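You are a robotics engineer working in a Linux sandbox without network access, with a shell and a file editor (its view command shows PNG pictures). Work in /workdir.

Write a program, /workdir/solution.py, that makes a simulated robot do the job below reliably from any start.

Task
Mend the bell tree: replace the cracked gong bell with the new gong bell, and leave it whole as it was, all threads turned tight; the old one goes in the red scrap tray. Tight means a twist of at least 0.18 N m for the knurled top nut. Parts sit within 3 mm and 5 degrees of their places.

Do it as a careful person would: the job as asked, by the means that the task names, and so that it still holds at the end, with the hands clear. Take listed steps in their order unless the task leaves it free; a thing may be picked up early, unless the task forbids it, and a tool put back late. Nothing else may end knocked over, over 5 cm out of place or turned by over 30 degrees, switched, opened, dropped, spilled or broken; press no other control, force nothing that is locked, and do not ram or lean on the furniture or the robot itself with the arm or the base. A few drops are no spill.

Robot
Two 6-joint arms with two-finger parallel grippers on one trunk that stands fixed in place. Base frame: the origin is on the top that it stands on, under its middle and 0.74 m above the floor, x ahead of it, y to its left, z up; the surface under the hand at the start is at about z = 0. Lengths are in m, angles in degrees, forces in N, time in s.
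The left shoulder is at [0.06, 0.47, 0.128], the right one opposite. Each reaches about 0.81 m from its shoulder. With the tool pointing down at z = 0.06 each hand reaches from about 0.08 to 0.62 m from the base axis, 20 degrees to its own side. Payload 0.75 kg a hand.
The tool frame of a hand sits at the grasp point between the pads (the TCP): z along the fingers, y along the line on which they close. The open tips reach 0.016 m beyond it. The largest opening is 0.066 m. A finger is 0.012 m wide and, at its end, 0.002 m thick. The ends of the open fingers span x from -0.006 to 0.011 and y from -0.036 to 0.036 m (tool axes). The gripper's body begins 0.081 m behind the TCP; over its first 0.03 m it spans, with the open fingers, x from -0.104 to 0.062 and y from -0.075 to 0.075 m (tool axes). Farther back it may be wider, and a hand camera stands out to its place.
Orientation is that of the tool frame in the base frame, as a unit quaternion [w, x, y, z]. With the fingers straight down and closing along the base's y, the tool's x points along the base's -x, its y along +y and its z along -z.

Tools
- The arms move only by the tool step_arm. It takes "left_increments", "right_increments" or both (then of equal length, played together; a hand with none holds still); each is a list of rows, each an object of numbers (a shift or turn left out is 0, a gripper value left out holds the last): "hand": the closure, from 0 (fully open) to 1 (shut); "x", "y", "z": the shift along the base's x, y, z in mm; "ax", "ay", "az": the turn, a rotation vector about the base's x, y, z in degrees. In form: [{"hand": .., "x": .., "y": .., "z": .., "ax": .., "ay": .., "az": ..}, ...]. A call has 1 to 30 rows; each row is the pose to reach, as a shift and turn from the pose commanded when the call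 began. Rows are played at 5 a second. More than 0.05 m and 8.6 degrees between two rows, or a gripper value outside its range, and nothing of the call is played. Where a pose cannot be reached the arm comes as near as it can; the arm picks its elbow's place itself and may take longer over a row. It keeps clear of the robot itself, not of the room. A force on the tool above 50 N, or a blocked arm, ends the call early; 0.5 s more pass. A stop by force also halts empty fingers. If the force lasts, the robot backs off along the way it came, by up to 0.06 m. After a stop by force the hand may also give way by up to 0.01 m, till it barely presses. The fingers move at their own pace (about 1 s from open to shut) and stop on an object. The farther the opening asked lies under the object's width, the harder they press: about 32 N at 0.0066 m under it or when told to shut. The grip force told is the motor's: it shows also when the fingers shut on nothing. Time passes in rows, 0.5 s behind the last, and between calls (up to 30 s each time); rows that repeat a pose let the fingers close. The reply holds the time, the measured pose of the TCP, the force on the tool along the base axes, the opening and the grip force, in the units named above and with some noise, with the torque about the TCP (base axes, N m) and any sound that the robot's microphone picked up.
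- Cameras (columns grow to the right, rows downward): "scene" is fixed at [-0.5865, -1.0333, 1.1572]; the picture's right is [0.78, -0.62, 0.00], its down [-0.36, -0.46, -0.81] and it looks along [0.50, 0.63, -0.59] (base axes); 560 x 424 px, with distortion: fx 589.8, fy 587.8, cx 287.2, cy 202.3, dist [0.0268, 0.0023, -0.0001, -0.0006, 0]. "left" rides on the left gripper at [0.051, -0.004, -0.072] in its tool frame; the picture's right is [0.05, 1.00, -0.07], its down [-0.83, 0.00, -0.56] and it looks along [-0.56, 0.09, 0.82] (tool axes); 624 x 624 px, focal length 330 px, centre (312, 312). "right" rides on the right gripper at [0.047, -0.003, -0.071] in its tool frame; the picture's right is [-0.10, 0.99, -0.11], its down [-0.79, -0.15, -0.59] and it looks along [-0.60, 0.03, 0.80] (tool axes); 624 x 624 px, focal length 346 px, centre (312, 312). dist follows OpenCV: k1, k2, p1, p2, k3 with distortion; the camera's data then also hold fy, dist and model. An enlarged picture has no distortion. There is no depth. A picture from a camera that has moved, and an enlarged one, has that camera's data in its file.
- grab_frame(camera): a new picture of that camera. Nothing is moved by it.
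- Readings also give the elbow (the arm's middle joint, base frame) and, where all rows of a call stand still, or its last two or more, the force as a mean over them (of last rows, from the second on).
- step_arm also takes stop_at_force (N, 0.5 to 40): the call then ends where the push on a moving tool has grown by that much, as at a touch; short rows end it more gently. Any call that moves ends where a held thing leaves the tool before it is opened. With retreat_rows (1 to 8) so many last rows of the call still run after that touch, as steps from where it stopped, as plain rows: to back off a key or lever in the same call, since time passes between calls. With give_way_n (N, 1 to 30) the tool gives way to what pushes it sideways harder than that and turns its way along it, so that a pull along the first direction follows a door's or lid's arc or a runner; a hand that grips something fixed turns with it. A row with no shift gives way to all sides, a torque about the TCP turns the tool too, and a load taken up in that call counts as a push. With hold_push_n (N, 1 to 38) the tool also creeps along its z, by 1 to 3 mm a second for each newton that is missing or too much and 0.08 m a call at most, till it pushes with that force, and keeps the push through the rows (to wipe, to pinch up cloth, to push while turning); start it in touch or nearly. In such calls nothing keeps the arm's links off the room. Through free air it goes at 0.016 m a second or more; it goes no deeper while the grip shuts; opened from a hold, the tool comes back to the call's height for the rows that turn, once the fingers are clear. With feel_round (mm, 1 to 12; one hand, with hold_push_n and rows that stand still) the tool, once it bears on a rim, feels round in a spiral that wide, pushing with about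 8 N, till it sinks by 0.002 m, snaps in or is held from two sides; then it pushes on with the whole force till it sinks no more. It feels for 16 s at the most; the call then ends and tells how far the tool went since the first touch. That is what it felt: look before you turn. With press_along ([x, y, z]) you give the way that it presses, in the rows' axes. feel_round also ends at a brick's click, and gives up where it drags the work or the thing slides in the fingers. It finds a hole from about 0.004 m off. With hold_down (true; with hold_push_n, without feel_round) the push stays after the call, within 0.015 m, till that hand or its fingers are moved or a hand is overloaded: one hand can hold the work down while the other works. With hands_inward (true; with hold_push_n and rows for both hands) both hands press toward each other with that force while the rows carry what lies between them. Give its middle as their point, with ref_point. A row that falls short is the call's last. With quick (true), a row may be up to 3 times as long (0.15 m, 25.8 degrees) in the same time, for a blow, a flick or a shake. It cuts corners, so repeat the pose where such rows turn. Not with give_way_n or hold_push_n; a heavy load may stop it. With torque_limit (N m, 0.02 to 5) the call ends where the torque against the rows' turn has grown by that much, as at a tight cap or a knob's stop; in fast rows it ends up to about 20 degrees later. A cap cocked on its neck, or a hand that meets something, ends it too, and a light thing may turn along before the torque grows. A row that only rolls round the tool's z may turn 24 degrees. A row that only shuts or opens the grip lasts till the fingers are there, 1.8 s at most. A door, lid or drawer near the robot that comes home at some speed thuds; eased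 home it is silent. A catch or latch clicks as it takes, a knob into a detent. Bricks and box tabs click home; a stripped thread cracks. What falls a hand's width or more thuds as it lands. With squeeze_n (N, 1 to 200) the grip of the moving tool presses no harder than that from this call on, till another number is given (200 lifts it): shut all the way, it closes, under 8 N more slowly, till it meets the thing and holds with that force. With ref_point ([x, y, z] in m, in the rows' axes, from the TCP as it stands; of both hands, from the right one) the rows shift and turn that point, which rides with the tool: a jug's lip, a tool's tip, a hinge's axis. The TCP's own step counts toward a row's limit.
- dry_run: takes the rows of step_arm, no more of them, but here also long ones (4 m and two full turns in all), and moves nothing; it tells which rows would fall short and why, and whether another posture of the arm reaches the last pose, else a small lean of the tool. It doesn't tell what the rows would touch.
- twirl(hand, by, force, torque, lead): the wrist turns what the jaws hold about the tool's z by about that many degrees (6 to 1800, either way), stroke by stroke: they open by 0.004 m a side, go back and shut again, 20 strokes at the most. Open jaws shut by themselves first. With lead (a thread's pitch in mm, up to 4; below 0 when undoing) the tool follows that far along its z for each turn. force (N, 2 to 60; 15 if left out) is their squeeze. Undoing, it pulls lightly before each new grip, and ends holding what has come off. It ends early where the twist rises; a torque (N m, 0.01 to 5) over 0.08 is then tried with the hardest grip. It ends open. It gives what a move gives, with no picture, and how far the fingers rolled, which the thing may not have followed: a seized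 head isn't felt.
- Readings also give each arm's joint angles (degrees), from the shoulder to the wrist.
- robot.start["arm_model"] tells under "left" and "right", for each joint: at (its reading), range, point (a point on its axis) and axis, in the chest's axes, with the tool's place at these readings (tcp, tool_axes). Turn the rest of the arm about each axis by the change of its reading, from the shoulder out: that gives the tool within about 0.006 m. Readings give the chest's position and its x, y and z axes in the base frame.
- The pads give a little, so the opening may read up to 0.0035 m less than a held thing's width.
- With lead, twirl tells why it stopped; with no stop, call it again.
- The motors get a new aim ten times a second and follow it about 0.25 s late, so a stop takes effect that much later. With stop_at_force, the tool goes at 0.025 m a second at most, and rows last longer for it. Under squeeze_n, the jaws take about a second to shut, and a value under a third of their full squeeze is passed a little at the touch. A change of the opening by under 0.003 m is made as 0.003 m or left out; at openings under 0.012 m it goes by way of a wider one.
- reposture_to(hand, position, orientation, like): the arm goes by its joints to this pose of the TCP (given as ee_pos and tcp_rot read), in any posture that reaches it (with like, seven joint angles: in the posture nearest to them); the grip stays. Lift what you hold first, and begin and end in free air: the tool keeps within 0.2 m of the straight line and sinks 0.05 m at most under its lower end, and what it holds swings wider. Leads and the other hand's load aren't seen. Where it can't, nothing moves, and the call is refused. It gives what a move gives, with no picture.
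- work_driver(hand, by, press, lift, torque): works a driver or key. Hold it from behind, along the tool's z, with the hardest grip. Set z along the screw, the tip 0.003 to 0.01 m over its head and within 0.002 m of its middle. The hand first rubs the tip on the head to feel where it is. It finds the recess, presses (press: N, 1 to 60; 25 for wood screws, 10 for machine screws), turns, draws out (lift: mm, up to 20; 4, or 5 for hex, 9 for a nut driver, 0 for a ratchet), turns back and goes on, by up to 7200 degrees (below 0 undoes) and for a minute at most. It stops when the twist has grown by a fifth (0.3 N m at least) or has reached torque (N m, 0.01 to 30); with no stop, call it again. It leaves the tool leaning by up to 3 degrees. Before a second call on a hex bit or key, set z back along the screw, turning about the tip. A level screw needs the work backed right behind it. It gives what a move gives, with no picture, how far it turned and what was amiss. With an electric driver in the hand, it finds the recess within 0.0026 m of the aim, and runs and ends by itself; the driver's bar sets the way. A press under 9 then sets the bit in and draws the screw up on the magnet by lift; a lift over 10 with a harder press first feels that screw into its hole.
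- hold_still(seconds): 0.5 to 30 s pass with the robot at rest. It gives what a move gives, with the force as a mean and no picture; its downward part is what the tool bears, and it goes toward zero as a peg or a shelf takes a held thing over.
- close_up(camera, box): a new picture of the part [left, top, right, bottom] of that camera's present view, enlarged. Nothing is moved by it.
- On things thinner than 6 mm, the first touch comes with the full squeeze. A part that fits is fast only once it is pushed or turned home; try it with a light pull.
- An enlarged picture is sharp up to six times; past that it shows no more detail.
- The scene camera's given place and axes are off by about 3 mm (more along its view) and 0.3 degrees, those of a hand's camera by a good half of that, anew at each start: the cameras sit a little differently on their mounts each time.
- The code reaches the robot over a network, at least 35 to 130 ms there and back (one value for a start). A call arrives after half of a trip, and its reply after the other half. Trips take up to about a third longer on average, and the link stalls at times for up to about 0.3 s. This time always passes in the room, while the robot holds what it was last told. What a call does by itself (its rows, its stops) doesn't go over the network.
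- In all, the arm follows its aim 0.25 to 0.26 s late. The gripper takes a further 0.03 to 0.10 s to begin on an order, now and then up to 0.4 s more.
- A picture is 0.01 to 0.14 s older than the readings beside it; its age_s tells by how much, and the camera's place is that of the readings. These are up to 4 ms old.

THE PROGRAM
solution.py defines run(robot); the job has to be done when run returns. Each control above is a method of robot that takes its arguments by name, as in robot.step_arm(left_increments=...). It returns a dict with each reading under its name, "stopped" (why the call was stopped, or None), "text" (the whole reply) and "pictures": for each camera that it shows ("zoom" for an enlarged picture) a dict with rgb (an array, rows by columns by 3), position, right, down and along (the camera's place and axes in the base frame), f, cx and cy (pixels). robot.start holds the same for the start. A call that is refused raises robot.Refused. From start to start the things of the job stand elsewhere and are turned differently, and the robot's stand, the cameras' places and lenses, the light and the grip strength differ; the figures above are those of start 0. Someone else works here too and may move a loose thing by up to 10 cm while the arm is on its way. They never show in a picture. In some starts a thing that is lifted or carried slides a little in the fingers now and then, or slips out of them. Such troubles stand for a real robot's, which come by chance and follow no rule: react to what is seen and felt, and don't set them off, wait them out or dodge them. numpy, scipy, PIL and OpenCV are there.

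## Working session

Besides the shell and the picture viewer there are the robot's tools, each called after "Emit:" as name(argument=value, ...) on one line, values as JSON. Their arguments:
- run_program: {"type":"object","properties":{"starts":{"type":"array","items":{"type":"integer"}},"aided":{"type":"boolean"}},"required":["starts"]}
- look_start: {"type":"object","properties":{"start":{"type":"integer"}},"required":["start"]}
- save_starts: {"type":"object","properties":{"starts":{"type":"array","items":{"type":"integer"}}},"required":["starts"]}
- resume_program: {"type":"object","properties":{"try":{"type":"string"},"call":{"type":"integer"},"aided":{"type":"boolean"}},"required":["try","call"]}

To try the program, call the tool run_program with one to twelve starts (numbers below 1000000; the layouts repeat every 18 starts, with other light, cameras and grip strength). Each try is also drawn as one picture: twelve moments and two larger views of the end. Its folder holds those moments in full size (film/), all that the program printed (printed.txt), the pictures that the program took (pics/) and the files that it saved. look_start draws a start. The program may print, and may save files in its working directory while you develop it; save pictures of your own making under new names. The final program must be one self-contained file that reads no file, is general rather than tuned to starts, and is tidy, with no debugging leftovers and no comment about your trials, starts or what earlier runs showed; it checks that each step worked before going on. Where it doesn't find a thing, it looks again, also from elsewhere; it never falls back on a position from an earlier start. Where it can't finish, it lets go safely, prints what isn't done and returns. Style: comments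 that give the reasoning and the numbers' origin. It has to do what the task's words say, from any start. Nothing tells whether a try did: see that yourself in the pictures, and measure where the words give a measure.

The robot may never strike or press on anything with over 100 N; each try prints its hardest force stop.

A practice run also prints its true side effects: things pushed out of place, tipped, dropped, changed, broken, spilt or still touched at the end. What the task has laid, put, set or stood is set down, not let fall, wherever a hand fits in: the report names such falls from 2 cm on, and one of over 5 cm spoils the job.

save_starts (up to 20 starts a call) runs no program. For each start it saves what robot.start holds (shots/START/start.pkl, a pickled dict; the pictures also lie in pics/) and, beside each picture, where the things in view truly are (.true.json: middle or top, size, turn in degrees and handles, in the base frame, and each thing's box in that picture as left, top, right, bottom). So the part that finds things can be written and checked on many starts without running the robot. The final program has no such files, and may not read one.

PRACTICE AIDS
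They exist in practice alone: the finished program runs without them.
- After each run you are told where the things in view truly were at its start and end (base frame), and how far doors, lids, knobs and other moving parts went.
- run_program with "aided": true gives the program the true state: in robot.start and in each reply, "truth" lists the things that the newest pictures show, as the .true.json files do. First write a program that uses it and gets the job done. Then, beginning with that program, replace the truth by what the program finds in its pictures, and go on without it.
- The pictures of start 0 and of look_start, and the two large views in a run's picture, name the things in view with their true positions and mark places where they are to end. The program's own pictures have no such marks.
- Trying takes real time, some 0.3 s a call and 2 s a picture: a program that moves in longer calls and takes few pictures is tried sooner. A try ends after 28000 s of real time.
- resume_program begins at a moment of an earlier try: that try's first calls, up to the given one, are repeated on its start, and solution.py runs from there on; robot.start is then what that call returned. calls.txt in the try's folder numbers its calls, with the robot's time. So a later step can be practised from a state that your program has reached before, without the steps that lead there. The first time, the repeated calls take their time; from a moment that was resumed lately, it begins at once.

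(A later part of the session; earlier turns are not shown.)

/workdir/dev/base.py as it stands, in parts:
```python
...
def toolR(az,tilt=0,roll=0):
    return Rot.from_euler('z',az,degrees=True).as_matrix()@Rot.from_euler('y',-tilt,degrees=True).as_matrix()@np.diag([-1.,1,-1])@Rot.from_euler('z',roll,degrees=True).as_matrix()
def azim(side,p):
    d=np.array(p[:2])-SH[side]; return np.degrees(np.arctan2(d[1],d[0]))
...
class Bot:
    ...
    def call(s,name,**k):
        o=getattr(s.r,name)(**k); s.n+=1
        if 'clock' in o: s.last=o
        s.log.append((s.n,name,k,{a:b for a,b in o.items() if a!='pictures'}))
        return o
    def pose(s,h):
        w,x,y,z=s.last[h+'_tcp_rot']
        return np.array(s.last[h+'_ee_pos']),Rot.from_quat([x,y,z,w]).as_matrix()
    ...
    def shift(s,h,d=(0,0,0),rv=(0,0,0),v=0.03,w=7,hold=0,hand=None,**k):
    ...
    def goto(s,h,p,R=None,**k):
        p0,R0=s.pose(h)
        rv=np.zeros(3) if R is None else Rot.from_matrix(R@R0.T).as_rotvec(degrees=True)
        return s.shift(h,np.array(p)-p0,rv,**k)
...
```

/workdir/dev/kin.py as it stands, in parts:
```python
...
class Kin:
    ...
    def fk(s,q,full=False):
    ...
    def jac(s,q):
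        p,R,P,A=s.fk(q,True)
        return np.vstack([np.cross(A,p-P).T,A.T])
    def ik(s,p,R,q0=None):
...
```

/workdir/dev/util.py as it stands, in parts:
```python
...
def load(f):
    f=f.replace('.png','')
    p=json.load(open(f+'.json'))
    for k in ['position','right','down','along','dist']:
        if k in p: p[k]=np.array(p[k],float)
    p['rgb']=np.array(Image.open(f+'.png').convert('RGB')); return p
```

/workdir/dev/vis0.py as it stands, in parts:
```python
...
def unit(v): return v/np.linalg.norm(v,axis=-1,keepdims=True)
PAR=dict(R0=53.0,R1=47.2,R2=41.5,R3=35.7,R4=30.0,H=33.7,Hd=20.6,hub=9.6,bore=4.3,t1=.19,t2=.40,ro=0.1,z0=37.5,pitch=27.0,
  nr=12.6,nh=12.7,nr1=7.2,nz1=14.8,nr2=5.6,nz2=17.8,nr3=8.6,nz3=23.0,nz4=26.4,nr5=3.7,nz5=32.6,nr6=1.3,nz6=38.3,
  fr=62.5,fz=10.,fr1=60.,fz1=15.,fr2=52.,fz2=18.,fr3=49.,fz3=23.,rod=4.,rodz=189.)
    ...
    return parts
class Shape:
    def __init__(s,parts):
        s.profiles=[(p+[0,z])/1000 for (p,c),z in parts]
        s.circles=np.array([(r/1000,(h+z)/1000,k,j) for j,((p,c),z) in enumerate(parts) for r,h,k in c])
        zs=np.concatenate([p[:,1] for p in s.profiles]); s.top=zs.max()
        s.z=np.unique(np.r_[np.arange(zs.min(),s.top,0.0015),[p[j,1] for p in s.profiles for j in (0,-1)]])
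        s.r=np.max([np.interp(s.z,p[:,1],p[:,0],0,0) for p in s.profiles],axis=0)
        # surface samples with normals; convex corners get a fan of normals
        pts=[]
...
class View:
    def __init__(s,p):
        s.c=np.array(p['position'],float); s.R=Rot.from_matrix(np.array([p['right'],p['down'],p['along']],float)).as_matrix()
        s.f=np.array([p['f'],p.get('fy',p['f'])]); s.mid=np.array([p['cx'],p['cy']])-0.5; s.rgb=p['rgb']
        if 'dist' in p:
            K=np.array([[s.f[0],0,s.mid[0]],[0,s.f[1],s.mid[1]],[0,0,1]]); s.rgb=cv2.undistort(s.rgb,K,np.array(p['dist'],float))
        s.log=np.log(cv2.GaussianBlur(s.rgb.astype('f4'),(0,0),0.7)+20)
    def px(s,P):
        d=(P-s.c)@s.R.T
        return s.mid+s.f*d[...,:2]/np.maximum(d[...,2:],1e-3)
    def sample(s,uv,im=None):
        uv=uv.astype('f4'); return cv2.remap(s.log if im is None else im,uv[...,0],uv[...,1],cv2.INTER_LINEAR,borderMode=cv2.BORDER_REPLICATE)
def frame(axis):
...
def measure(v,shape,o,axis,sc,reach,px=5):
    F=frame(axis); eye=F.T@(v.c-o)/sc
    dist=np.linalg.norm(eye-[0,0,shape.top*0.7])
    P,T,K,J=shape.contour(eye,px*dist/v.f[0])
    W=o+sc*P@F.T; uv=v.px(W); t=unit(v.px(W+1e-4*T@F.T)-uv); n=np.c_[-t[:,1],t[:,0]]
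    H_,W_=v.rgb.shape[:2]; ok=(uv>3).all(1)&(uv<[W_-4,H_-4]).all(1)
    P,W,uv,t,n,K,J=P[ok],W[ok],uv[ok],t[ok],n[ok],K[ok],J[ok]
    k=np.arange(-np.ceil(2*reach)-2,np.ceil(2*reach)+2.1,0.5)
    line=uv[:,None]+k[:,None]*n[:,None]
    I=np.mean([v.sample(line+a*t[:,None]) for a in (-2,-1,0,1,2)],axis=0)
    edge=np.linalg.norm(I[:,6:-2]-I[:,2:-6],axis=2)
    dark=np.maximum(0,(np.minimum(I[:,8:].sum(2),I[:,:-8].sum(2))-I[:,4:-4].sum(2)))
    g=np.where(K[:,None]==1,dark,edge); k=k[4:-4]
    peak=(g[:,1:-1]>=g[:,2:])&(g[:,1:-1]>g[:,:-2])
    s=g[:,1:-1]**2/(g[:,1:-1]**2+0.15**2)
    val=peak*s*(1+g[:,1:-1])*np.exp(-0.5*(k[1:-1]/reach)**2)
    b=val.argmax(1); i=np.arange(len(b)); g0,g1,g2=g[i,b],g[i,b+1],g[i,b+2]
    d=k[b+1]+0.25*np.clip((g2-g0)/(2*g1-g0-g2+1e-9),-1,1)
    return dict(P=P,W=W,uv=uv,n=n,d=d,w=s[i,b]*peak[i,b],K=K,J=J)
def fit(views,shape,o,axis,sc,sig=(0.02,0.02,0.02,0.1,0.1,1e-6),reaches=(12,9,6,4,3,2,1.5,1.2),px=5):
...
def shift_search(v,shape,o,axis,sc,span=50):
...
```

Emit:
run_program(starts=[0,2,3,11], aided=true)

```text
start 0: the program ran to its end; ended at 113 s after 106 calls; force stops 0; side effects: none; picture: runs/007_start0/film.png
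truly, at the start (base frame, m): bell tree foot middle [0.26, -0.071, 0.094], turned -91.0 degrees; largest gong bell middle [0.26, -0.071, 0.054], turned -91.0 degrees; large gong bell middle [0.26, -0.071, 0.081], turned -91.0 degrees; new gong bell middle [0.273, -0.287, 0.023], turned -91.0 degrees; small gong bell middle [0.26, -0.071, 0.134], turned -91.0 degrees; smallest gong bell middle [0.26, -0.071, 0.161], turned -91.0 degrees; knurled top nut middle [0.26, -0.071, 0.197], turned -91.0 degrees; cracked gong bell middle [0.26, -0.071, 0.107], turned -91.0 degrees; red scrap tray top [0.247, 0.12, 0.006], turned -108.0 degrees; spares tray middle [0.239, -0.302, 0.008], turned -98.0 degrees; leaflet middle [0.581, -0.012, 0.132], turned -94.0 degrees
truly, at the end (base frame, m): bell tree foot middle [0.26, -0.071, 0.094], turned -91.0 degrees; largest gong bell middle [0.26, -0.071, 0.054], turned -91.0 degrees; large gong bell middle [0.26, -0.071, 0.081], turned -91.0 degrees; new gong bell middle [0.273, -0.287, 0.023], turned -91.0 degrees; small gong bell middle [0.26, -0.071, 0.134], turned -91.0 degrees; smallest gong bell middle [0.26, -0.071, 0.161], turned -91.0 degrees; knurled top nut middle [0.26, -0.071, 0.197], turned -91.0 degrees; cracked gong bell middle [0.26, -0.071, 0.107], turned -91.0 degrees; red scrap tray top [0.247, 0.12, 0.006], turned -108.0 degrees; spares tray middle [0.239, -0.302, 0.008], turned -98.0 degrees; red scrap tray middle [0.247, 0.12, 0.008], turned -108.0 degrees; yellow t-shirt middle [0.41, -0.626, 0.036], its own corners (two of the hem, then the upper outer ends) [[0.413, -0.547, 0.005], [0.415, -0.62, 0.005], [0.308, -0.667, 0.005], [0.492, -0.578, 0.005]], the middle of its top edge [0.38, -0.708, 0.009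], 21% lying open; clothes basket middle [0.401, -0.623, 0.042], turned 175.0 degrees

start 2: the program ran to its end; ended at 117 s after 106 calls; force stops 0; side effects: none; picture: runs/007_start2/film.png
truly, at the start (base frame, m): bell tree foot middle [0.274, 0.007, 0.086], turned -89.0 degrees; largest gong bell middle [0.274, 0.007, 0.045], turned -89.0 degrees; large gong bell middle [0.274, 0.007, 0.073], turned -89.0 degrees; new gong bell middle [0.291, -0.208, 0.013], turned -89.0 degrees; small gong bell middle [0.274, 0.007, 0.128], turned -89.0 degrees; smallest gong bell middle [0.274, 0.007, 0.155], turned -89.0 degrees; knurled top nut middle [0.274, 0.007, 0.192], turned -89.0 degrees; cracked gong bell middle [0.274, 0.007, 0.1], turned -89.0 degrees; red scrap tray top [0.258, 0.199, -0.004], turned -107.0 degrees; red scrap tray middle [0.258, 0.199, -0.002], turned -107.0 degrees; spares tray middle [0.275, -0.215, -0.002], turned -103.0 degrees; leaflet middle [0.571, -0.09, 0.123], turned -74.0 degrees
truly, at the end (base frame, m): bell tree foot middle [0.274, 0.007, 0.086], turned -89.0 degrees; largest gong bell middle [0.274, 0.007, 0.045], turned -89.0 degrees; large gong bell middle [0.274, 0.007, 0.073], turned -89.0 degrees; new gong bell middle [0.291, -0.208, 0.013], turned -89.0 degrees; small gong bell middle [0.274, 0.007, 0.128], turned -89.0 degrees; smallest gong bell middle [0.274, 0.007, 0.155], turned -89.0 degrees; knurled top nut middle [0.274, 0.007, 0.192], turned -89.0 degrees; cracked gong bell middle [0.274, 0.007, 0.1], turned -89.0 degrees; red scrap tray top [0.258, 0.199, -0.004], turned -107.0 degrees; spares tray middle [0.275, -0.215, -0.002], turned -103.0 degrees; red scrap tray middle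 [0.258, 0.199, -0.002], turned -107.0 degrees; yellow t-shirt middle [0.529, -0.49, 0.026], its own corners (two of the hem, then the upper outer ends) [[0.516, -0.412, -0.005], [0.532, -0.483, -0.005], [0.436, -0.549, -0.005], [0.6, -0.427, -0.005]], the middle of its top edge [0.515, -0.576, -0.001], 21% lying open; clothes basket middle [0.519, -0.488, 0.028], turned -174.0 degrees

start 3: the program ran to its end; ended at 116 s after 106 calls; force stops 0; side effects: none; picture: runs/007_start3/film.png
truly, at the start (base frame, m): bell tree foot middle [0.322, 0.093, 0.092], turned -108.0 degrees; largest gong bell middle [0.322, 0.093, 0.05], turned -108.0 degrees; large gong bell middle [0.322, 0.093, 0.078], turned -108.0 degrees; new gong bell middle [0.271, -0.116, 0.017], turned -108.0 degrees; small gong bell middle [0.322, 0.093, 0.134], turned -108.0 degrees; smallest gong bell middle [0.322, 0.093, 0.162], turned -108.0 degrees; knurled top nut middle [0.322, 0.093, 0.199], turned -108.0 degrees; cracked gong bell middle [0.322, 0.093, 0.106], turned -108.0 degrees; red scrap tray top [0.288, 0.315, 0.0], turned -94.0 degrees; red scrap tray middle [0.288, 0.315, 0.002], turned -94.0 degrees; yellow t-shirt middle [0.512, -0.469, 0.029], its own corners (two of the hem, then the upper outer ends) [[0.506, -0.39, -0.001], [0.515, -0.462, -0.001], [0.415, -0.521, -0.002], [0.588, -0.413, -0.002]], the middle of its top edge [0.491, -0.553, 0.002], 20% lying open; clothes basket middle [0.503, -0.467, 0.031], turned -179.0 degrees
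truly, at the end (base frame, m): bell tree foot middle [0.322, 0.093, 0.092], turned -108.0 degrees; largest gong bell middle [0.322, 0.093, 0.05], turned -108.0 degrees; large gong bell middle [0.322, 0.093, 0.078], turned -108.0 degrees; new gong bell middle [0.271, -0.116, 0.017], turned -108.0 degrees; small gong bell middle [0.322, 0.093, 0.134], turned -108.0 degrees; smallest gong bell middle [0.322, 0.093, 0.162], turned -108.0 degrees; knurled top nut middle [0.322, 0.093, 0.199], turned -108.0 degrees; cracked gong bell middle [0.322, 0.093, 0.106], turned -108.0 degrees; red scrap tray top [0.288, 0.315, 0.0], turned -94.0 degrees; red scrap tray middle [0.288, 0.315, 0.002], turned -94.0 degrees; spares tray middle [0.29, -0.138, 0.002], turned -95.0 degrees; yellow t-shirt middle [0.512, -0.469, 0.029], its own corners (two of the hem, then the upper outer ends) [[0.506, -0.39, -0.001], [0.515, -0.462, -0.001], [0.415, -0.521, -0.002], [0.588, -0.413, -0.002]], the middle of its top edge [0.491, -0.553, 0.002], 20% lying open; clothes basket middle [0.503, -0.467, 0.031], turned -179.0 degrees

start 11: the program ran to its end; ended at 113 s after 106 calls; force stops 0; side effects: none; picture: runs/007_start11/film.png
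truly, at the start (base frame, m): bell tree foot middle [0.289, -0.009, 0.09], turned -99.0 degrees; largest gong bell middle [0.289, -0.009, 0.051], turned -99.0 degrees; large gong bell middle [0.289, -0.009, 0.077], turned -99.0 degrees; new gong bell middle [0.271, -0.223, 0.02], turned -99.0 degrees; small gong bell middle [0.289, -0.009, 0.13], turned -99.0 degrees; smallest gong bell middle [0.289, -0.009, 0.157], turned -99.0 degrees; knurled top nut middle [0.289, -0.009, 0.192], turned -99.0 degrees; cracked gong bell middle [0.289, -0.009, 0.104], turned -99.0 degrees; red scrap tray top [0.226, 0.178, 0.004], turned -87.0 degrees; red scrap tray middle [0.226, 0.178, 0.006], turned -87.0 degrees; spares tray middle [0.307, -0.238, 0.006], turned -87.0 degrees; leaflet middle [0.542, -0.067, 0.13], turned -73.0 degrees
truly, at the end (base frame, m): bell tree foot middle [0.289, -0.009, 0.09], turned -99.0 degrees; largest gong bell middle [0.289, -0.009, 0.051], turned -99.0 degrees; large gong bell middle [0.289, -0.009, 0.077], turned -99.0 degrees; new gong bell middle [0.271, -0.223, 0.02], turned -99.0 degrees; small gong bell middle [0.289, -0.009, 0.13], turned -99.0 degrees; smallest gong bell middle [0.289, -0.009, 0.157], turned -99.0 degrees; knurled top nut middle [0.289, -0.009, 0.192], turned -99.0 degrees; cracked gong bell middle [0.289, -0.009, 0.104], turned -99.0 degrees; red scrap tray top [0.226, 0.178, 0.004], turned -87.0 degrees; spares tray middle [0.307, -0.238, 0.006], turned -87.0 degrees; red scrap tray middle [0.226, 0.178, 0.006], turned -87.0 degrees; leaflet middle [0.542, -0.067, 0.13], turned -73.0 degrees; yellow t-shirt middle [0.53, -0.538, 0.033], its own corners (two of the hem, then the upper outer ends) [[0.514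, -0.461, 0.003], [0.532, -0.531, 0.003], [0.439, -0.601, 0.002], [0.598, -0.473, 0.002]], the middle of its top edge [0.519, -0.625, 0.006], 21% lying open
```

```bash
cd /workdir/dev && python3 - <<'E'
s=open('vis0.py').read()
a=s.index('PAR=dict'); b=s.index('class Shape')
s=s[:a]+'''PAR={'R0': 53.0, 'R1': 47.22, 'R2': 41.44, 'R3': 35.66, 'R4': 29.88, 'H': 33.8, 'Hd': 21.1, 'hub': 9.7,'hubt':9.4, 'bore': 4.05, 'z0': 37.5, 'pitch': 27.03,'nz0':179.5, 'nr': 12.65, 'nh': 13.4, 'nr1': 7.8, 'nz1': 15.5, 'nr2': 5.95, 'nz2': 18.4, 'nr3': 8.8, 'nz3': 23.2, 'nz4': 27.1, 'nr5': 3.9, 'nz5': 33, 'nr6': 1.45, 'nz6': 38.7, 'fr': 62.7, 'fz': 13., 'fr1': 61.2, 'fz1': 16.3, 'fr2': 52., 'fz2': 18., 'fr3': 49.1, 'fz3': 23., 'rod': 3.5, 'rodz': 189.0, 'u1': 0.981, 'u2': 0.901, 'u3': 0.767, 'u4': 0.598, 'u5': 0.383, 'r1': 0.986, 'r2': 0.935, 'h1': 3.8, 'h2': 7.46,'dh1':1.1,'dh2':1.1, 'fr0': 61.2, 'fz0': 3.2}
from scipy.interpolate import PchipInterpolator as _I
def bell(i,P=PAR):
    R=P['R%d'%i]; hub=P['hub']
    zz=np.array([0,5,9,13,16,18.5,P['Hd']]); u=np.array([1,P['u1'],P['u2'],P['u3'],P['u4'],P['u5'],0])
    t=np.linspace(0,6,13); prof=np.vstack([np.c_[hub+(R-hub)*_I(range(7),u)(t),_I(range(7),zz)(t)],[[hub,P['H']-0.4],[P['hubt'],P['H']]]])
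    return prof,[(R,0,0),(P['hubt'],P['H'],0),(P['bore'],P['H'],0),(hub+(R-hub)*P['r1'],P['h1']+(P['dh1']-1.1)*(i-2),1),(hub+(R-hub)*P['r2'],P['h2']+(P['dh2']-1.1)*(i-2),1)]
def nut(P=PAR):
    prof=np.array([(P['nr'],0),(P['nr'],P['nh']),(P['nr1'],P['nz1']),(P['nr2'],P['nz2']),(P['nr3'],P['nz3']),(P['nr3'],P['nz4']),(P['nr5'],P['nz5']),(P['nr6'],P['nz6'])])
    return prof,[(P['nr'],0,0),(P['nr'],P['nh'],0),(P['nr6'],P['nz6'],0)]
def foot(P=PAR):
    return np.array([(P['fr0'],0),(P['fr'],P['fz0']),(P['fr'],P['fz']),(P['fr1'],P['fz1']),(P['fr2'],P['fz2']),(P['fr3'],P['fz3'])]),[]
def rod(P=PAR):
    return np.array([(P['rod'],20),(P['rod'],P['rodz'])]),[(P['rod'],P['rodz'],0)]
def tree(n=5,withnut=True,P=PAR):
    parts=[(foot(P),0)]+[(bell(i,P),P['z0']+i*P['pitch']) for i in range(n)]
    parts.append((nut(P),P['nz0']) if withnut else (rod(P),0))
    return parts
'''+s[b:]
s=s.replace("s.log=np.log(cv2.GaussianBlur(s.rgb.astype('f4'),(0,0),0.7)+20)","s.lin=cv2.GaussianBlur(s.rgb.astype('f4'),(0,0),0.7); s.log=np.log(s.lin+20)")
s=s.replace("s.log if im is None","s.lin if im is None")
s=s.replace("    g=np.where(K[:,None]==1,dark,edge); k=k[4:-4]","    g=np.where(K[:,None]==1,dark,edge)/(I.mean((1,2))[:,None]+20); k=k[4:-4]")
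s+='''
FG=np.array([9.08,-0.05,16.84,-0.59,-0.24,16.4,1.53,-9.17,2.58,3.92,9.05])
def fpts(w,G=FG):
    A=G[0:3];B=G[3:6];C=A+[0,G[6],0];Dd=B+[G[7],G[8],-25];E=C+[G[9],G[10],-20]
    P=[];T=[]
    for a,b,n in[(E,C,16),(C,A,2),(A,B,8),(B,Dd,16)]:
        for t in (np.arange(n)+1)/(n+1): P.append(a+t*(b-a)); T.append(unit(b-a))
    P=np.array(P)+[0,w*500,0];T=np.array(T)
    return np.r_[P,P*[1,-1,1]]/1000,np.r_[T,-T*[1,-1,1]]
def fingercal(vw):
    """views in the tool frame with openings -> camera shift"""
    x=np.zeros(3)
    for reach in [16,12,8,5,3,2]:
        rows=[];ds=[];ws=[]
        for v,w in vw:
            P,T=fpts(w); uv=v.px(P-x); t=unit(v.px(P-x+1e-4*T)-uv); n=np.c_[-t[:,1],t[:,0]]
            k=np.arange(-2*reach,2*reach+.1,.5); I=v.sample(uv[:,None]+k[:,None]*n[:,None]).mean(2); g=I[:,2:]-I[:,:-2]; k=k[1:-1]
            b=(g/(I[:,:-2]+10)*np.exp(-.5*(k/reach)**2)).argmax(1); ww=np.maximum(g,0)**2*(np.abs(k-k[b][:,None])<2.6)+1e-9
            ds.append((ww*k).sum(1)/ww.sum(1)); gm=g[np.arange(len(b)),b]; ws.append(gm**2/(gm**2+25))
            rows.append(np.array([((v.px(P-x-1e-5*e)-uv)*n).sum(1)/1e-5 for e in np.eye(3)]).T)
        A=np.vstack(rows);d=np.concatenate(ds);w0=np.concatenate(ws); dx=np.zeros(3)
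        for c in(reach,reach/2,reach/3):
            w=w0/(1+((d-A@dx)/c)**2)**2; dx=np.linalg.solve((A.T*w)@A+np.eye(3)/.002**2,(A.T*w)@d-x/.002**2)
        x=x+dx
    return x,np.median(np.abs(d-A@dx))
def mount(start,h):
    p=start['pictures'][h]; R=Rot.from_matrix(np.array(start['arm_model'][h]['tool_axes']).T).as_matrix()
    return R.T@(p['position']-np.array(start[h+'_ee_pos'])),Rot.from_matrix(np.array([p['right'],p['down'],p['along']])).as_matrix()@R
def inview(p,c,R):
    v=View(p); v.c=c.copy(); v.R=R.copy(); return v
'''
open('vis1.py','w').write(s)
E
cat > a4.py <<'E'
from vis1 import *; from kin import Kin
import pickle,sys
np.set_printoptions(precision=2,suppress=True,linewidth=200)
S=Shape(tree()); out={}
for s in (0,2,3,11):
    st,rec=pickle.load(open(f'../runs/007_start{s}/rec.pkl','rb')); T={o['name']:o for o in st['truth'] if 'centre' in o}
    f=T['bell tree foot']; o0=np.r_[f['centre'][:2],f['foot_top_z'][0]]; sc=(f['size'][2]+f['size'][0]+T['largest gong bell']['size'][0]+T['knurled top nut']['foot_top_z'][1]-o0[2])/(.189+.125+.106+.2178)
    for h in('left','right'):
        c,Rc=mount(st,h); obs=[]
        fv=[(inview(p,c,Rc),r[h+'_gripper_width']) for hh,r,p in rec if hh=='f'+h]
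        print(s,h,'fingers',[fingercal([x])[0]*1000 for x in fv],[x[1] for x in fv])
        x,_=fingercal(fv[2:])
        for hh,r,p in rec:
            if hh!=h: continue
            v=View(p); R=v.R.T@Rc; t=v.c-R@c; v.c=v.c+R@x
            o,a=shift_search(v,S,o0,Z,sc); o,a,_,q,sd=fit([v],S,o,a,sc)
            obs.append(dict(t=t,R=R,o=o,a=a,q=q,r=r,sd=sd))
        out[s,h]=(Kin(st,h),o0,sc,obs,c+x)
pickle.dump(out,open('a4.pkl','wb'))
for key in [(0,'right'),(2,'left')]:
    k,o0,sc,obs,c=out[key]; print(key,sc)
    for b in obs:
        Q=Rot.from_rotvec(np.cross(b['a'],Z)).as_matrix()
        print(np.array(b['r'][key[1]+'_joint angles'])[k.idx].round(),round(b['q'],2),np.degrees(b['a'][:2]),(o0-b['t']-Q@(b['o']-b['t']))*1000,b['r'][key[1]+'_wrist_torque'])
E
python3 a4.py
```

```text
0 left fingers [array([-1.27,  0.28,  1.  ]), array([-0.15,  0.23, -0.08]), array([-0.24,  0.19, -1.12])] [0.0191, 0.0, 0.066]
0 right fingers [array([-1.76, -0.32,  3.62]), array([ 0.34, -0.63,  0.2 ]), array([-1.54, -0.29,  3.08])] [0.0195, 0.0, 0.0653]
2 left fingers [array([-0.03,  1.12,  0.47]), array([0.55, 1.45, 0.42]), array([ 0.16,  1.15, -0.07])] [0.0199, 0.0, 0.0661]
2 right fingers [array([-1.05, -0.67,  2.76]), array([ 0.75, -0.97,  0.38]), array([-0.88, -0.68,  2.35])] [0.0202, 0.0, 0.0658]
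3 left fingers [array([-1.39,  0.87, -0.58]), array([-0.93,  1.16, -0.33]), array([-1.  ,  0.84, -1.5 ])] [0.0196, 0.0, 0.066]
3 right fingers [array([-0.41, -1.73, -0.06]), array([ 0.16, -1.76,  0.06]), array([ 0.32, -1.71, -1.71])] [0.02, 0.0, 0.0656]
11 left fingers [array([1.56, 0.99, 0.51]), array([1.96, 1.19, 0.94]), array([ 1.93,  1.01, -0.37])] [0.0196, 0.0, 0.066]
11 right fingers [array([-1.4 , -0.67,  1.41]), array([-0.25, -0.87, -0.2 ]), array([-0.95, -0.68,  0.29])] [0.0192, 0.0, 0.066]
(0, 'right') 0.9924741298212607
[ 64.  11.  63.   0. 106.   0.] 0.4 [-0.42  0.14] [ 0.7  -0.54  3.61] [0.19, -0.01, 0.0]
[ 58.  13.  66.  -0. 101.  -0.] 0.42 [-0.35  0.28] [ 0.29 -1.5   3.24] [-0.13, 0.12, 0.01]
[ 59.  18.  55.   0. 108. -47.] 0.39 [-0.45  0.18] [ 0.3  -1.51  3.41] [0.17, -0.08, -0.03]
[ 66.  18.  51.  -0. 112.  -0.] 0.37 [-0.47  0.08] [ 1.17 -0.52  3.83] [0.19, -0.03, 0.03]
[ 57.   3.  73.  -0. 104.   0.] 0.42 [-0.38  0.24] [-0.48 -1.13  2.98] [-0.11, 0.01, -0.03]
[ 61.  14.  63.   0. 102.  -8.] 0.39 [-0.37  0.18] [ 0.66 -1.08  3.61] [0.09, -0.17, 0.0]
[ 60. -18.  93.  -0. 104.   0.] 0.4 [-0.41  0.3 ] [-1.59 -0.99  2.92] [0.16, -0.03, 0.02]
[ 65.  21.  44.  -0. 115.   0.] 0.27 [-0.88 -0.85] [ 4.08  2.76 -3.91] [0.18, -0.02, 0.01]
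[ 56. -11.  96.   0.  95.   0.] 0.46 [-0.42  0.3 ] [-1.12 -0.94  3.27] [-0.07, 0.09, 0.02]
[ 62. -14.  96.   0.  84.   0.] 0.49 [-0.22  0.14] [-0.71 -1.16  3.22] [-0.16, 0.12, -0.01]
[ 62. -16. 100.   0.  81.   0.] 0.49 [-0.27  0.11] [-0.69 -1.02  3.08] [-0.19, 0.01, -0.02]
[ 53. -15. 100.   1.  80. -59.] 0.5 [-0.32  0.03] [-1.94 -1.71  2.86] [-0.09, 0.11, -0.01]
[ 59. -20. 105.  -0.  95.  -0.] 0.42 [-0.41  0.44] [-1.7  -1.18  2.79] [0.1, -0.14, 0.01]
[ 56. -25. 103.  -0. 103.  -0.] 0.4 [-0.39  0.58] [-2.39 -1.87  2.19] [0.1, -0.13, 0.01]
[ 55. -42. 146.   0.  45.  -0.] 0.48 [-0.   -0.35] [-2.87  0.08  2.77] [-0.17, 0.08, 0.01]
[ 63. -30. 137.   0.  43.  -0.] 0.52 [-0.02 -0.14] [-1.97 -0.32  2.94] [-0.19, 0.07, -0.01]
[ 67. -28. 127.  -0.  65.  -0.] 0.48 [-0.21  0.01] [-1.89  0.02  3.25] [0.19, -0.03, 0.04]
[ 60. -38. 135.   0.  44.  -0.] 0.51 [0.12 0.03] [-2.15 -1.82  2.65] [-0.2, 0.07, -0.01]
[ 66. -43. 143.   0.  40.  -0.] 0.52 [ 0.12 -0.19] [-1.96 -0.13  2.77] [-0.11, 0.12, -0.02]
[ 56. -50. 151.  -0.  39.   0.] 0.51 [ 0.1  -0.32] [-2.73 -0.57  2.68] [-0.19, 0.04, -0.01]
[ 59. -28. 126.  -0.  68.   0.] 0.47 [-0.07  0.23] [-2.62 -0.97  2.32] [0.15, -0.12, 0.02]
[ 74. -43. 126.   0.  68.  -0.] 0.42 [-0.05  0.06] [-2.11 -0.33  3.26] [-0.01, -0.08, -0.03]
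(2, 'left') 1.0159924741298214
[71. -9. 90. -1. 70. 38.] 0.5 [0.96 2.63] [ 4.97  3.91 -0.69] [0.15, 0.16, 0.0]
[67.  5. 71.  1. 89.  0.] 0.44 [0.44 2.81] [5.01 3.71 0.49] [-0.16, 0.03, -0.02]
[ 69. -17. 102.  -0.  65.   0.] 0.53 [0.92 2.67] [ 3.79  4.05 -0.5 ] [0.16, 0.1, -0.01]
[ 63.   9.  72.   1.  98. -23.] 0.45 [0.14 2.73] [3.29 4.19 1.95] [-0.19, -0.07, 0.0]
[ 65. -30. 122.  -1.  49.   0.] 0.53 [0.97 2.71] [ 1.73  4.05 -2.08] [0.09, 0.14, -0.02]
[ 63. -15.  97.  -0.  68.  -0.] 0.52 [0.79 2.73] [ 2.77  5.29 -0.32] [-0.14, -0.15, 0.01]
[ 61.  12.  64.   0. 104.  -0.] 0.43 [-0.04  2.75] [3.54 4.23 2.28] [-0.18, -0.07, 0.01]
[71. -4. 83. -1. 88. 62.] 0.45 [0.29 2.74] [5.81 3.74 1.68] [0.19, 0.12, -0.03]
[ 63.  20.  58.   2. 102.   0.] 0.45 [0.08 2.6 ] [4.33 4.5  1.66] [-0.15, -0.02, -0.03]
[67. -6. 92.  0. 80. -0.] 0.49 [0.56 2.64] [3.   4.6  0.99] [0.15, 0.11, 0.0]
[ 59.   4.  75.  -0. 100.  -0.] 0.34 [-0.08  2.86] [2.54 4.09 3.11] [-0.17, -0.04, -0.01]
[ 66.  33.  31.   0. 116.   0.] 0.41 [0.13 2.43] [5.27 4.67 1.37] [-0.15, -0.08, 0.05]
[62. -1. 79. -0. 88.  0.] 0.45 [0.26 2.89] [3.43 4.65 1.21] [0.18, 0.05, 0.01]
[71. -1. 80.  0. 99.  0.] 0.45 [0.3  2.69] [4.38 2.78 2.99] [-0.18, -0.11, 0.0]
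[ 63. -38. 134.  -0.  46.  -0.] 0.5 [0.83 2.71] [-0.09  4.43 -1.84] [0.18, 0.06, -0.03]
[ 74. -37. 145.   1.  31.  -1.] 0.37 [1.08 2.9 ] [-0.86  1.67 -0.78] [0.12, -0.02, 0.02]
[ 61. -36. 127.  -0.  49.   1.] 0.52 [0.8  2.82] [ 0.51  4.49 -1.87] [-0.15, -0.11, 0.01]
[62. -5. 98.  0. 88. -0.] 0.52 [0.06 2.46] [1.38 4.88 2.21] [-0.18, -0.08, -0.01]
[68.  2. 86.  0. 92. -0.] 0.47 [0.26 2.55] [3.45 3.72 2.42] [-0.16, -0.15, 0.01]
[ 59. -34. 129.  -1.  46.   2.] 0.52 [0.68 2.79] [ 0.45  4.73 -2.08] [0.16, 0.2, -0.02]
[ 60. -27. 130.  -1.  36.   1.] 0.5 [0.63 2.99] [ 0.27  3.71 -1.8 ] [0.18, 0.06, -0.02]
[ 71. -16. 118.   0.  48.  -1.] 0.51 [0.99 2.63] [ 2.17  3.07 -1.08] [-0.1, -0.01, 0.01]
```

```bash
cd /workdir/dev && cat > a4b.py <<'E'
from vis1 import *; from kin import Kin
import pickle
from scipy.optimize import least_squares
np.set_printoptions(precision=2,suppress=True,linewidth=200)
out=pickle.load(open('a4.pkl','rb'))
for mode in ('off','off+grav','off+grav+lash'):
  print(mode)
  for key,(k,o0,sc,obs,c) in out.items():
    h=key[1]; obs=[b for b in obs if b['q']>0.33]
    for b in obs:
        if 'qq' not in b:
            b['qq']=k.ik(b['t'],b['R'],np.radians(b['r'][h+'_joint angles'])[k.idx])[0]
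            p,R,P,A=k.fk(b['qq'],True)
            com=[(P[1]+P[2])/2,(P[2]+P[4])/2,P[4]+0.1*R[:,2]-0.015*R[:,0]]; m=[0.8,0.9,0.7]
            b['g']=np.array([sum(mm*np.cross(cc-P[j],[0,0,-9.8])@A[j] for mm,cc,last in zip(m,com,(1,2,5)) if j<=last) for j in range(6)])
            tau=k.jac(b['qq']).T@np.r_[b['r'][h+'_mean force'],b['r'][h+'_wrist_torque']+np.cross(P[4]-p,b['r'][h+'_mean force'])]; b['tau']=tau
    tm=np.abs([b['tau'] for b in obs]).max(0)
    def res(x,full=False):
        r=[]
        for b in obs:
            q=b['qq']+np.radians(x[:6]+('grav' in mode)*x[10:16]*b['g']+('lash' in mode)*x[16:22]*b['tau']/tm); p,R=k.fk(q)
            ot=c+(b['R'].T@(b['o']+0.1*b['a']-b['t'])-c)*(1+x[9]/100); at=b['R'].T@b['a']
            r.append(np.r_[(p+R@ot-o0-0.1*Z)*1000-x[6:9],np.degrees((R@at)[:2])*3])
        r=np.array(r)
        if full: return r
        return np.r_[r.ravel(),x[:6]/3*.3,x[6:9]/0.5*.3,x[10:]/2*.3]
    x=least_squares(res,np.zeros(22),loss='soft_l1',f_scale=0.5).x; r=res(x,True)
    print(key,'dq',x[:6],'o',x[6:9],'s%.2f'%x[9],'c',x[11:15] if 'grav' in mode else '',x[16:] if 'lash' in mode else '','rms',r.std(0)/[1,1,1,3,3])
print(tm)
E
python3 a4b.py
```

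```text
off
(0, 'left') dq [ 1.62  0.39  0.15 -4.42 -0.77 -1.13] o [-0.28  1.57 -2.46] s-0.43 c   rms [0.31 0.39 0.35 0.1  0.18]
(0, 'right') dq [-0.26 -0.03 -0.16  0.36  0.22 -0.83] o [-0.11 -0.22 -1.05] s-0.54 c   rms [0.74 0.31 0.3  0.05 0.15]
(2, 'left') dq [-0.42  0.57 -0.25 -1.29  1.88 -1.2 ] o [-0.42  3.27 -2.5 ] s-0.84 c   rms [0.21 0.38 0.23 0.11 0.15]
(2, 'right') dq [-1.88 -0.13 -0.07  3.67  1.72 -1.18] o [ 0.22  0.65 -1.58] s-0.43 c   rms [0.93 0.38 0.25 0.08 0.09]
(3, 'left') dq [-0.42  0.05 -0.14  1.21 -0.18  1.12] o [ 0.53 -1.04 -0.52] s-0.70 c   rms [0.34 0.33 0.29 0.08 0.11]
(3, 'right') dq [ 1.9   0.38  0.04 -4.69 -1.57 -1.79] o [-0.38 -1.68 -0.32] s-0.58 c   rms [0.45 0.51 0.27 0.09 0.07]
(11, 'left') dq [-1.29  0.46  0.35 -0.06  3.49 -1.79] o [-0.45  4.49 -3.81] s-0.70 c   rms [0.4  0.35 0.41 0.09 0.08]
(11, 'right') dq [-0.45  0.24 -0.09  2.56 -1.   -2.06] o [ 0.46  3.72 -1.31] s-0.86 c   rms [0.31 0.23 0.27 0.03 0.05]
off+grav
(0, 'left') dq [ 1.54 -0.34  0.26 -4.44 -0.64 -1.12] o [-0.32  4.36 -0.68] s-0.64 c [ 0.07  0.03 -0.22  0.23]  rms [0.31 0.31 0.33 0.1  0.15]
(0, 'right') dq [-0.26 -0.13  0.34  0.34  0.2  -0.85] o [-0.16 -0.33 -0.82] s-0.43 c [ 0.01 -0.15 -0.89  0.53]  rms [0.62 0.37 0.31 0.06 0.13]
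(2, 'left') dq [-0.48  0.2   0.2  -1.3   1.92 -1.19] o [-0.43  4.68 -1.63] s-0.86 c [ 0.03 -0.1  -0.49  0.34]  rms [0.14 0.22 0.27 0.12 0.15]
(2, 'right') dq [-1.87 -0.6   0.37  3.65  1.74 -1.13] o [-0.12 -0.25 -1.13] s-0.23 c [ 0.04 -0.08 -1.17  0.47]  rms [0.8  0.28 0.25 0.09 0.09]
(3, 'left') dq [-0.44 -0.34 -0.09  1.23 -0.2   1.12] o [-0.05  0.07 -0.52] s-0.73 c [ 0.05  0.05 -1.32  0.18]  rms [0.1  0.19 0.25 0.08 0.09]
(3, 'right') dq [ 1.93  0.46 -0.47 -4.7  -1.46 -1.8 ] o [-0.3  -0.89 -0.09] s-0.43 c [0.01 0.06 0.99 0.22]  rms [0.39 0.51 0.27 0.07 0.08]
(11, 'left') dq [-1.31  0.35 -0.16 -0.06  3.52 -1.81] o [-0.46  4.73 -3.67] s-0.68 c [0.01 0.14 0.38 0.  ]  rms [0.38 0.3  0.42 0.09 0.08]
(11, 'right') dq [-0.53 -0.22  0.43  2.56 -0.96 -2.07] o [ 0.43  2.18 -0.71] s-0.80 c [ 0.04 -0.1  -1.15  0.35]  rms [0.23 0.18 0.33 0.03 0.05]
off+grav+lash
(0, 'left') dq [ 1.55 -0.43  0.56 -4.46 -0.68 -1.1 ] o [-0.32  4.59 -0.83] s-0.59 c [ 0.07 -0.03  0.1   0.27] [ 0.04  0.02  0.01 -0.    0.01 -0.09] rms [0.3  0.28 0.32 0.09 0.14]
(0, 'right') dq [-0.26 -0.15  0.59  0.35  0.18 -0.83] o [-0.19 -0.4  -0.85] s-0.43 c [ 0.01 -0.22 -0.91  0.59] [-0.01  0.   -0.02  0.    0.    0.04] rms [0.62 0.39 0.28 0.06 0.13]
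(2, 'left') dq [-0.48  0.23  0.28 -1.3   1.93 -1.19] o [-0.43  4.66 -1.58] s-0.90 c [ 0.03 -0.12 -0.55  0.31] [0.01 0.01 0.   0.   0.02 0.01] rms [0.13 0.21 0.27 0.12 0.15]
(2, 'right') dq [-1.88 -0.59  0.27  3.65  1.74 -1.13] o [-0.1  -0.2  -1.17] s-0.21 c [ 0.04 -0.06 -1.05  0.43] [ 0.01 -0.02 -0.01 -0.02 -0.    0.  ] rms [0.8  0.28 0.25 0.1  0.09]
(3, 'left') dq [-0.45 -0.34 -0.11  1.22 -0.18  1.11] o [-0.04  0.06 -0.46] s-0.73 c [ 0.05  0.05 -1.28  0.11] [ 0.01  0.01 -0.    0.01  0.02  0.02] rms [0.12 0.17 0.26 0.08 0.09]
(3, 'right') dq [ 1.93  0.4  -0.68 -4.7  -1.42 -1.8 ] o [-0.28 -0.82 -0.12] s-0.34 c [0.01 0.12 0.96 0.17] [-0.02 -0.01 -0.04 -0.   -0.01  0.03] rms [0.4  0.47 0.28 0.07 0.08]
(11, 'left') dq [-1.31  0.38 -0.08 -0.06  3.55 -1.81] o [-0.46  4.7  -3.67] s-0.69 c [ 0.01  0.12  0.36 -0.1 ] [ 0.01 -0.01 -0.01 -0.    0.03  0.05] rms [0.37 0.27 0.39 0.09 0.08]
(11, 'right') dq [-0.54 -0.26  0.5   2.56 -0.95 -2.06] o [ 0.43  2.04 -0.6 ] s-0.81 c [ 0.04 -0.12 -1.19  0.4 ] [-0.01  0.03  0.02 -0.01  0.01 -0.01] rms [0.23 0.18 0.31 0.03 0.05]
[0.24 1.57 1.08 0.12 0.26 0.06]
```

```bash
cd /workdir && cat > dev/e5.py <<'E'
import sys; sys.path.insert(0,'/workdir/dev')
from base import *
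from kin import Kin
def run(robot):
    b=Bot(robot); t=np.array([.256,-.055,.196])
    b.goto('left',[0.25,0.3,0.3],toolR(-40))
    h='right'; az=azim(h,t); k=Kin(robot.start,h); Rz=Rot.from_euler('z',-az,degrees=True).as_matrix()
    b.goto(h,t+[0,0,0.07],toolR(az),hold=3); p0=b.pose(h)[0]
    def sh(tag):
        l=b.last; F=Rz@l[h+'_ft_force']; print(tag,np.round(Rz@(b.pose(h)[0]-p0)*1000,1),np.round(F[0],1),l[h+'_joint angles'][3:],l['stopped'] or '')
    for i in range(8): b.shift(h,[1e-6,0,0],hold=2); sh('tiny')
    for i in range(6): b.shift(h,[1e-6,0,0]); sh('tiny nohold')
    for i in range(4):
        b.shift(h,Rz.T@[0,0.004,0],hold=2); sh('+t'); b.shift(h,hold=2); sh('  0'); b.shift(h,Rz.T@[0,-0.004,0],hold=2); sh('-t'); b.call('hold_still',seconds=1); sh('  h')
    for i in range(3):
        b.shift(h,Rz.T@[0,0.004,0],hold=15); sh('+t long'); b.shift(h,Rz.T@[0,-0.004,0],hold=15); sh('-t long')
    for i in range(3):
        b.shift(h,Rz.T@[0,0.004,0],v=0.0003,hold=2); sh('+t slow'); b.shift(h,Rz.T@[0,-0.004,0],v=0.0003,hold=2); sh('-t slow')
    for i in range(3):
        b.shift(h,Rz.T@[0,0.004,0],hold=2,stop_at_force=30); sh('+t saf'); b.shift(h,Rz.T@[0,-0.004,0],hold=2,stop_at_force=30); sh('-t saf')
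    for i in range(4): b.shift(h,rv=[0,0,20*(-1)**i],hold=2); sh('roll')
E
cp dev/e5.py solution.py
```

```text
(no output)
```

Emit:
run_program(starts=[6], aided=true)

```text
start 6: the program ran to its end; ended at 102 s after 54 calls; force stops 0; side effects: none; picture: runs/008_start6/film.png
truly, at the start (base frame, m): bell tree foot middle [0.256, -0.055, 0.092], turned -81.0 degrees; largest gong bell middle [0.256, -0.055, 0.052], turned -81.0 degrees; large gong bell middle [0.256, -0.055, 0.079], turned -81.0 degrees; new gong bell middle [0.306, -0.264, 0.02], turned -81.0 degrees; small gong bell middle [0.256, -0.055, 0.133], turned -81.0 degrees; smallest gong bell middle [0.256, -0.055, 0.16], turned -81.0 degrees; knurled top nut middle [0.256, -0.055, 0.196], turned -81.0 degrees; cracked gong bell middle [0.256, -0.055, 0.106], turned -81.0 degrees; red scrap tray top [0.257, 0.164, 0.003], turned -94.0 degrees; red scrap tray middle [0.257, 0.164, 0.005], turned -94.0 degrees; spares tray middle [0.287, -0.298, 0.005], turned -79.0 degrees; leaflet middle [0.547, -0.165, 0.13], turned -96.0 degrees
truly, at the end (base frame, m): bell tree foot middle [0.256, -0.055, 0.092], turned -81.0 degrees; largest gong bell middle [0.256, -0.055, 0.052], turned -81.0 degrees; large gong bell middle [0.256, -0.055, 0.079], turned -81.0 degrees; new gong bell middle [0.306, -0.264, 0.02], turned -81.0 degrees; small gong bell middle [0.256, -0.055, 0.133], turned -81.0 degrees; smallest gong bell middle [0.256, -0.055, 0.16], turned -81.0 degrees; knurled top nut middle [0.256, -0.055, 0.196], turned -81.0 degrees; cracked gong bell middle [0.256, -0.055, 0.106], turned -81.0 degrees; red scrap tray top [0.257, 0.164, 0.003], turned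 -94.0 degrees; red scrap tray middle [0.257, 0.164, 0.005], turned -94.0 degrees; leaflet middle [0.547, -0.165, 0.13], turned -96.0 degrees; spares tray middle [0.287, -0.298, 0.005], turned -79.0 degrees
0. 0. 0.] -8.8 [51.3, 1.0, 106.9, 0.1] 
tiny [0. 0. 0.] -8.6 [51.3, 1.0, 106.9, 0.1] 
tiny [0. 0. 0.] -9.4 [51.3, 1.0, 106.9, 0.1] 
tiny [0. 0. 0.] -8.7 [51.3, 1.0, 106.9, 0.1] 
tiny [0. 0. 0.] -9.2 [51.3, 1.0, 106.9, 0.1] 
tiny [0. 0. 0.] -9.3 [51.3, 1.0, 106.9, 0.1] 
tiny nohold [0. 0. 0.] -9.5 [51.3, 1.0, 106.9, 0.1] 
tiny nohold [0. 0. 0.] -9.6 [51.3, 1.0, 106.9, 0.1] 
tiny nohold [0. 0. 0.] -9.0 [51.3, 1.0, 106.9, 0.1] 
tiny nohold [0. 0. 0.] -9.6 [51.3, 1.0, 106.9, 0.1] 
tiny nohold [0. 0. 0.] -9.1 [51.3, 1.0, 106.9, 0.1] 
tiny nohold [0. 0. 0.] -9.2 [51.3, 1.0, 106.9, 0.1] 
+t [-0.1  2.8 -0.1] -7.7 [51.3, 1.0, 106.9, 0.2] 
  0 [-0.1  2.8 -0.1] -9.1 [51.3, 1.0, 106.9, 0.2] 
-t [0.2 2.2 0.2] -11.2 [51.2, 1.0, 106.9, 0.1] 
  h [0.2 2.2 0.2] -12.9 [51.2, 1.0, 106.9, 0.1] 
+t [0.1 2.5 0.2] -4.2 [51.2, 1.0, 106.9, 0.1] 
  0 [0.1 2.5 0.2] -5.1 [51.2, 1.0, 106.9, 0.1] 
-t [0.2 1.7 0.2] -7.7 [51.2, 1.0, 106.9, 0.0] 
  h [0.2 1.7 0.2] -7.5 [51.2, 1.0, 106.9, 0.0] 
+t [0.3 3.1 0.3] -3.0 [51.2, 1.0, 106.9, 0.3] 
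  0 [0.3 3.1 0.3] -3.8 [51.2, 1.0, 106.9, 0.3] 
-t [0.2 2.4 0.1] -8.1 [51.2, 1.0, 106.9, 0.1] 
  h [0.2 2.4 0.1] -6.9 [51.2, 1.0, 106.9, 0.1] 
+t [0.3 4.1 0. ] -4.0 [51.2, 1.0, 106.9, 0.3] 
  0 [0.3 4.1 0. ] -3.6 [51.2, 1.0, 106.9, 0.3] 
-t [0.5 2.7 0.1] -1.3 [51.2, 1.0, 106.8, 0.1] 
  h [0.5 2.7 0.1] 0.1 [51.2, 1.0, 106.8, 0.1] 
+t long [0.5 4.2 0. ] -5.4 [51.2, 1.0, 106.8, 0.3] 
-t long [0.5 2.  0.2] -1.2 [51.2, 1.0, 106.8, 0.1] 
+t long [0.4 3.5 0. ] -5.0 [51.2, 1.0, 106.8, 0.2] 
-t long [0.5 2.4 0.1] -9.3 [51.2, 1.0, 106.9, 0.1] 
+t long [0.5 4.3 0.1] -5.8 [51.2, 1.0, 106.8, 0.3] 
-t long [0.5 1.9 0.1] -1.4 [51.2, 1.0, 106.8, 0.0] 
+t slow [ 0.3  3.3 -0.1] -6.1 [51.2, 1.0, 106.8, 0.2] 
-t slow [0.4 2.3 0.3] -9.5 [51.1, 1.0, 106.9, 0.1] 
+t slow [0.6 2.8 0.3] -3.6 [51.2, 1.0, 106.7, 0.2] 
-t slow [1.  2.8 0.2] -5.8 [51.2, 1.0, 106.7, 0.2] 
+t slow [0.9 3.  0.2] -2.7 [51.2, 1.0, 106.7, 0.2] 
-t slow [ 0.9  2.2 -0.1] -0.9 [51.1, 1.0, 106.7, 0.1] 
+t saf [1.  3.7 0.1] -5.4 [51.2, 1.0, 106.7, 0.3] 
-t saf [1.2 2.9 0.2] -7.4 [51.1, 1.0, 106.7, 0.1] 
+t saf [ 1.1  3.2 -0.2] -6.6 [51.2, 1.0, 106.7, 0.2] 
-t saf [ 1.   2.3 -0.1] -6.4 [51.1, 1.0, 106.7, 0.1] 
+t saf [1.2 3.6 0.2] -5.1 [51.2, 1.0, 106.7, 0.3] 
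-t saf [1.1 2.7 0. ] -1.3 [51.2, 1.0, 106.7, 0.1] 
roll [0.9 2.8 0. ] -11.3 [51.1, 1.0, 106.8, -20.0] 
roll [2.  2.1 0.3] 1.5 [50.7, 1.0, 106.9, -0.4] 
roll [1.2 2.  0.8] -12.2 [50.6, 1.0, 107.2, -19.6] 
roll [1.6 2.  0.7] -1.2 [50.6, 1.0, 107.1, -0.3]
```

```bash
cd /workdir && head -24 $(ls -d runs/*/ | tail -1)printed.txt
```

```text
tiny [0. 0. 0.] -9.6 [51.3, 1.0, 106.9, 0.1] 
tiny [0. 0. 0.] -9.9 [51.3, 1.0, 106.9, 0.1] 
tiny [0. 0. 0.] -8.8 [51.3, 1.0, 106.9, 0.1] 
tiny [0. 0. 0.] -8.6 [51.3, 1.0, 106.9, 0.1] 
tiny [0. 0. 0.] -9.4 [51.3, 1.0, 106.9, 0.1] 
tiny [0. 0. 0.] -8.7 [51.3, 1.0, 106.9, 0.1] 
tiny [0. 0. 0.] -9.2 [51.3, 1.0, 106.9, 0.1] 
tiny [0. 0. 0.] -9.3 [51.3, 1.0, 106.9, 0.1] 
tiny nohold [0. 0. 0.] -9.5 [51.3, 1.0, 106.9, 0.1] 
tiny nohold [0. 0. 0.] -9.6 [51.3, 1.0, 106.9, 0.1] 
tiny nohold [0. 0. 0.] -9.0 [51.3, 1.0, 106.9, 0.1] 
tiny nohold [0. 0. 0.] -9.6 [51.3, 1.0, 106.9, 0.1] 
tiny nohold [0. 0. 0.] -9.1 [51.3, 1.0, 106.9, 0.1] 
tiny nohold [0. 0. 0.] -9.2 [51.3, 1.0, 106.9, 0.1] 
+t [-0.1  2.8 -0.1] -7.7 [51.3, 1.0, 106.9, 0.2] 
  0 [-0.1  2.8 -0.1] -9.1 [51.3, 1.0, 106.9, 0.2] 
-t [0.2 2.2 0.2] -11.2 [51.2, 1.0, 106.9, 0.1] 
  h [0.2 2.2 0.2] -12.9 [51.2, 1.0, 106.9, 0.1] 
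+t [0.1 2.5 0.2] -4.2 [51.2, 1.0, 106.9, 0.1] 
  0 [0.1 2.5 0.2] -5.1 [51.2, 1.0, 106.9, 0.1] 
-t [0.2 1.7 0.2] -7.7 [51.2, 1.0, 106.9, 0.0] 
  h [0.2 1.7 0.2] -7.5 [51.2, 1.0, 106.9, 0.0] 
+t [0.3 3.1 0.3] -3.0 [51.2, 1.0, 106.9, 0.3] 
  0 [0.3 3.1 0.3] -3.8 [51.2, 1.0, 106.9, 0.3] 
```

```bash
cd /workdir && cat > dev/e6.py <<'E'
import sys; sys.path.insert(0,'/workdir/dev')
from base import *
from kin import Kin
def run(robot):
    b=Bot(robot); rng=np.random.default_rng(0); out={}
    for h,sg in (('left',1),('right',-1)):
        k=Kin(robot.start,h)
        def qfine():
            q=np.radians(b.last[h+'_joint angles'])[k.idx]; q0=q.copy(); p,R=b.pose(h); e=np.array(b.last[h+'_elbow'])
            for i in range(2):
                p1,R1,P,A=k.fk(q,True); J=k.jac(q)
                Je=np.cross(A,P[2]-P).T; Je[:,2:]=0
                M=np.vstack([J[:3]/1e-4,J[3:]/2e-3,Je/1e-4,np.eye(6)/1e-3])
                r=np.r_[(p-p1)/1e-4,Rot.from_matrix(R@R1.T).as_rotvec()/2e-3,(e-P[2])/1e-4,(q0-q)/1e-3]
                q=q+np.linalg.lstsq(M,r,rcond=None)[0]
            return q,r
        qc=k.at.copy()
        for name,p in (('hi',[0.42,sg*0.2,0.27]),('in',[0.2,sg*0.25,0.12])):
            q0=k.ik(np.array(p) if name=='in' else np.array([0.10,sg*0.47-sg*0.2,0.3]),toolR(azim(h,p)))[0]
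            if name=='hi':
                p=np.array([0.06+0.47*np.cos(1.0),sg*(0.47-0.47*np.sin(1.0)),0.265]); q0=k.ik(p,toolR(azim(h,p)))[0]
                if h=='left': b.goto('right',[0.25,-0.3,0.3]); 
            rec=[]
            for i in range(30):
                qn=q0+np.radians(rng.choice([-1,1],6)*rng.uniform(0.3,1.3,6)*[1,2,1,1,1,1])
                if h=='right' and name=='hi' and i==0:
                    p0,R0=k.fk(qc); qc=k.ik(np.array([0.25,-0.3,0.3]),R0)[0]
                p0,R0=k.fk(qc); p1,R1=k.fk(qn); qa=qfine()[0]
                b.shift(h,p1-p0,Rot.from_matrix(R1@R0.T).as_rotvec(degrees=True),v=0.03 if i%2==0 else np.linalg.norm(p1-p0)/6,hold=1)
                qc=qn; q,r=qfine(); rec.append(np.r_[np.degrees(q-qa),np.degrees(qc-q),r])
            out[h,name]=np.array(rec)
    pickle.dump(out,open('rec.pkl','wb'))
    np.set_printoptions(precision=2)
    for key,r in out.items():
        r=r[1:]; print(key,'resid',np.abs(r[:,12:15]).mean(0)/10,np.abs(r[:,18:21]).mean(0)/10)
        for s in (1,-1):
            print('  ',s,np.array([r[s*r[:,j]>0.15,6+j].mean() for j in range(6)]),np.array([r[s*r[:,j]>0.15,6+j].std() for j in range(6)]))
E
cp dev/e6.py solution.py
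```

```text
(no output)
```

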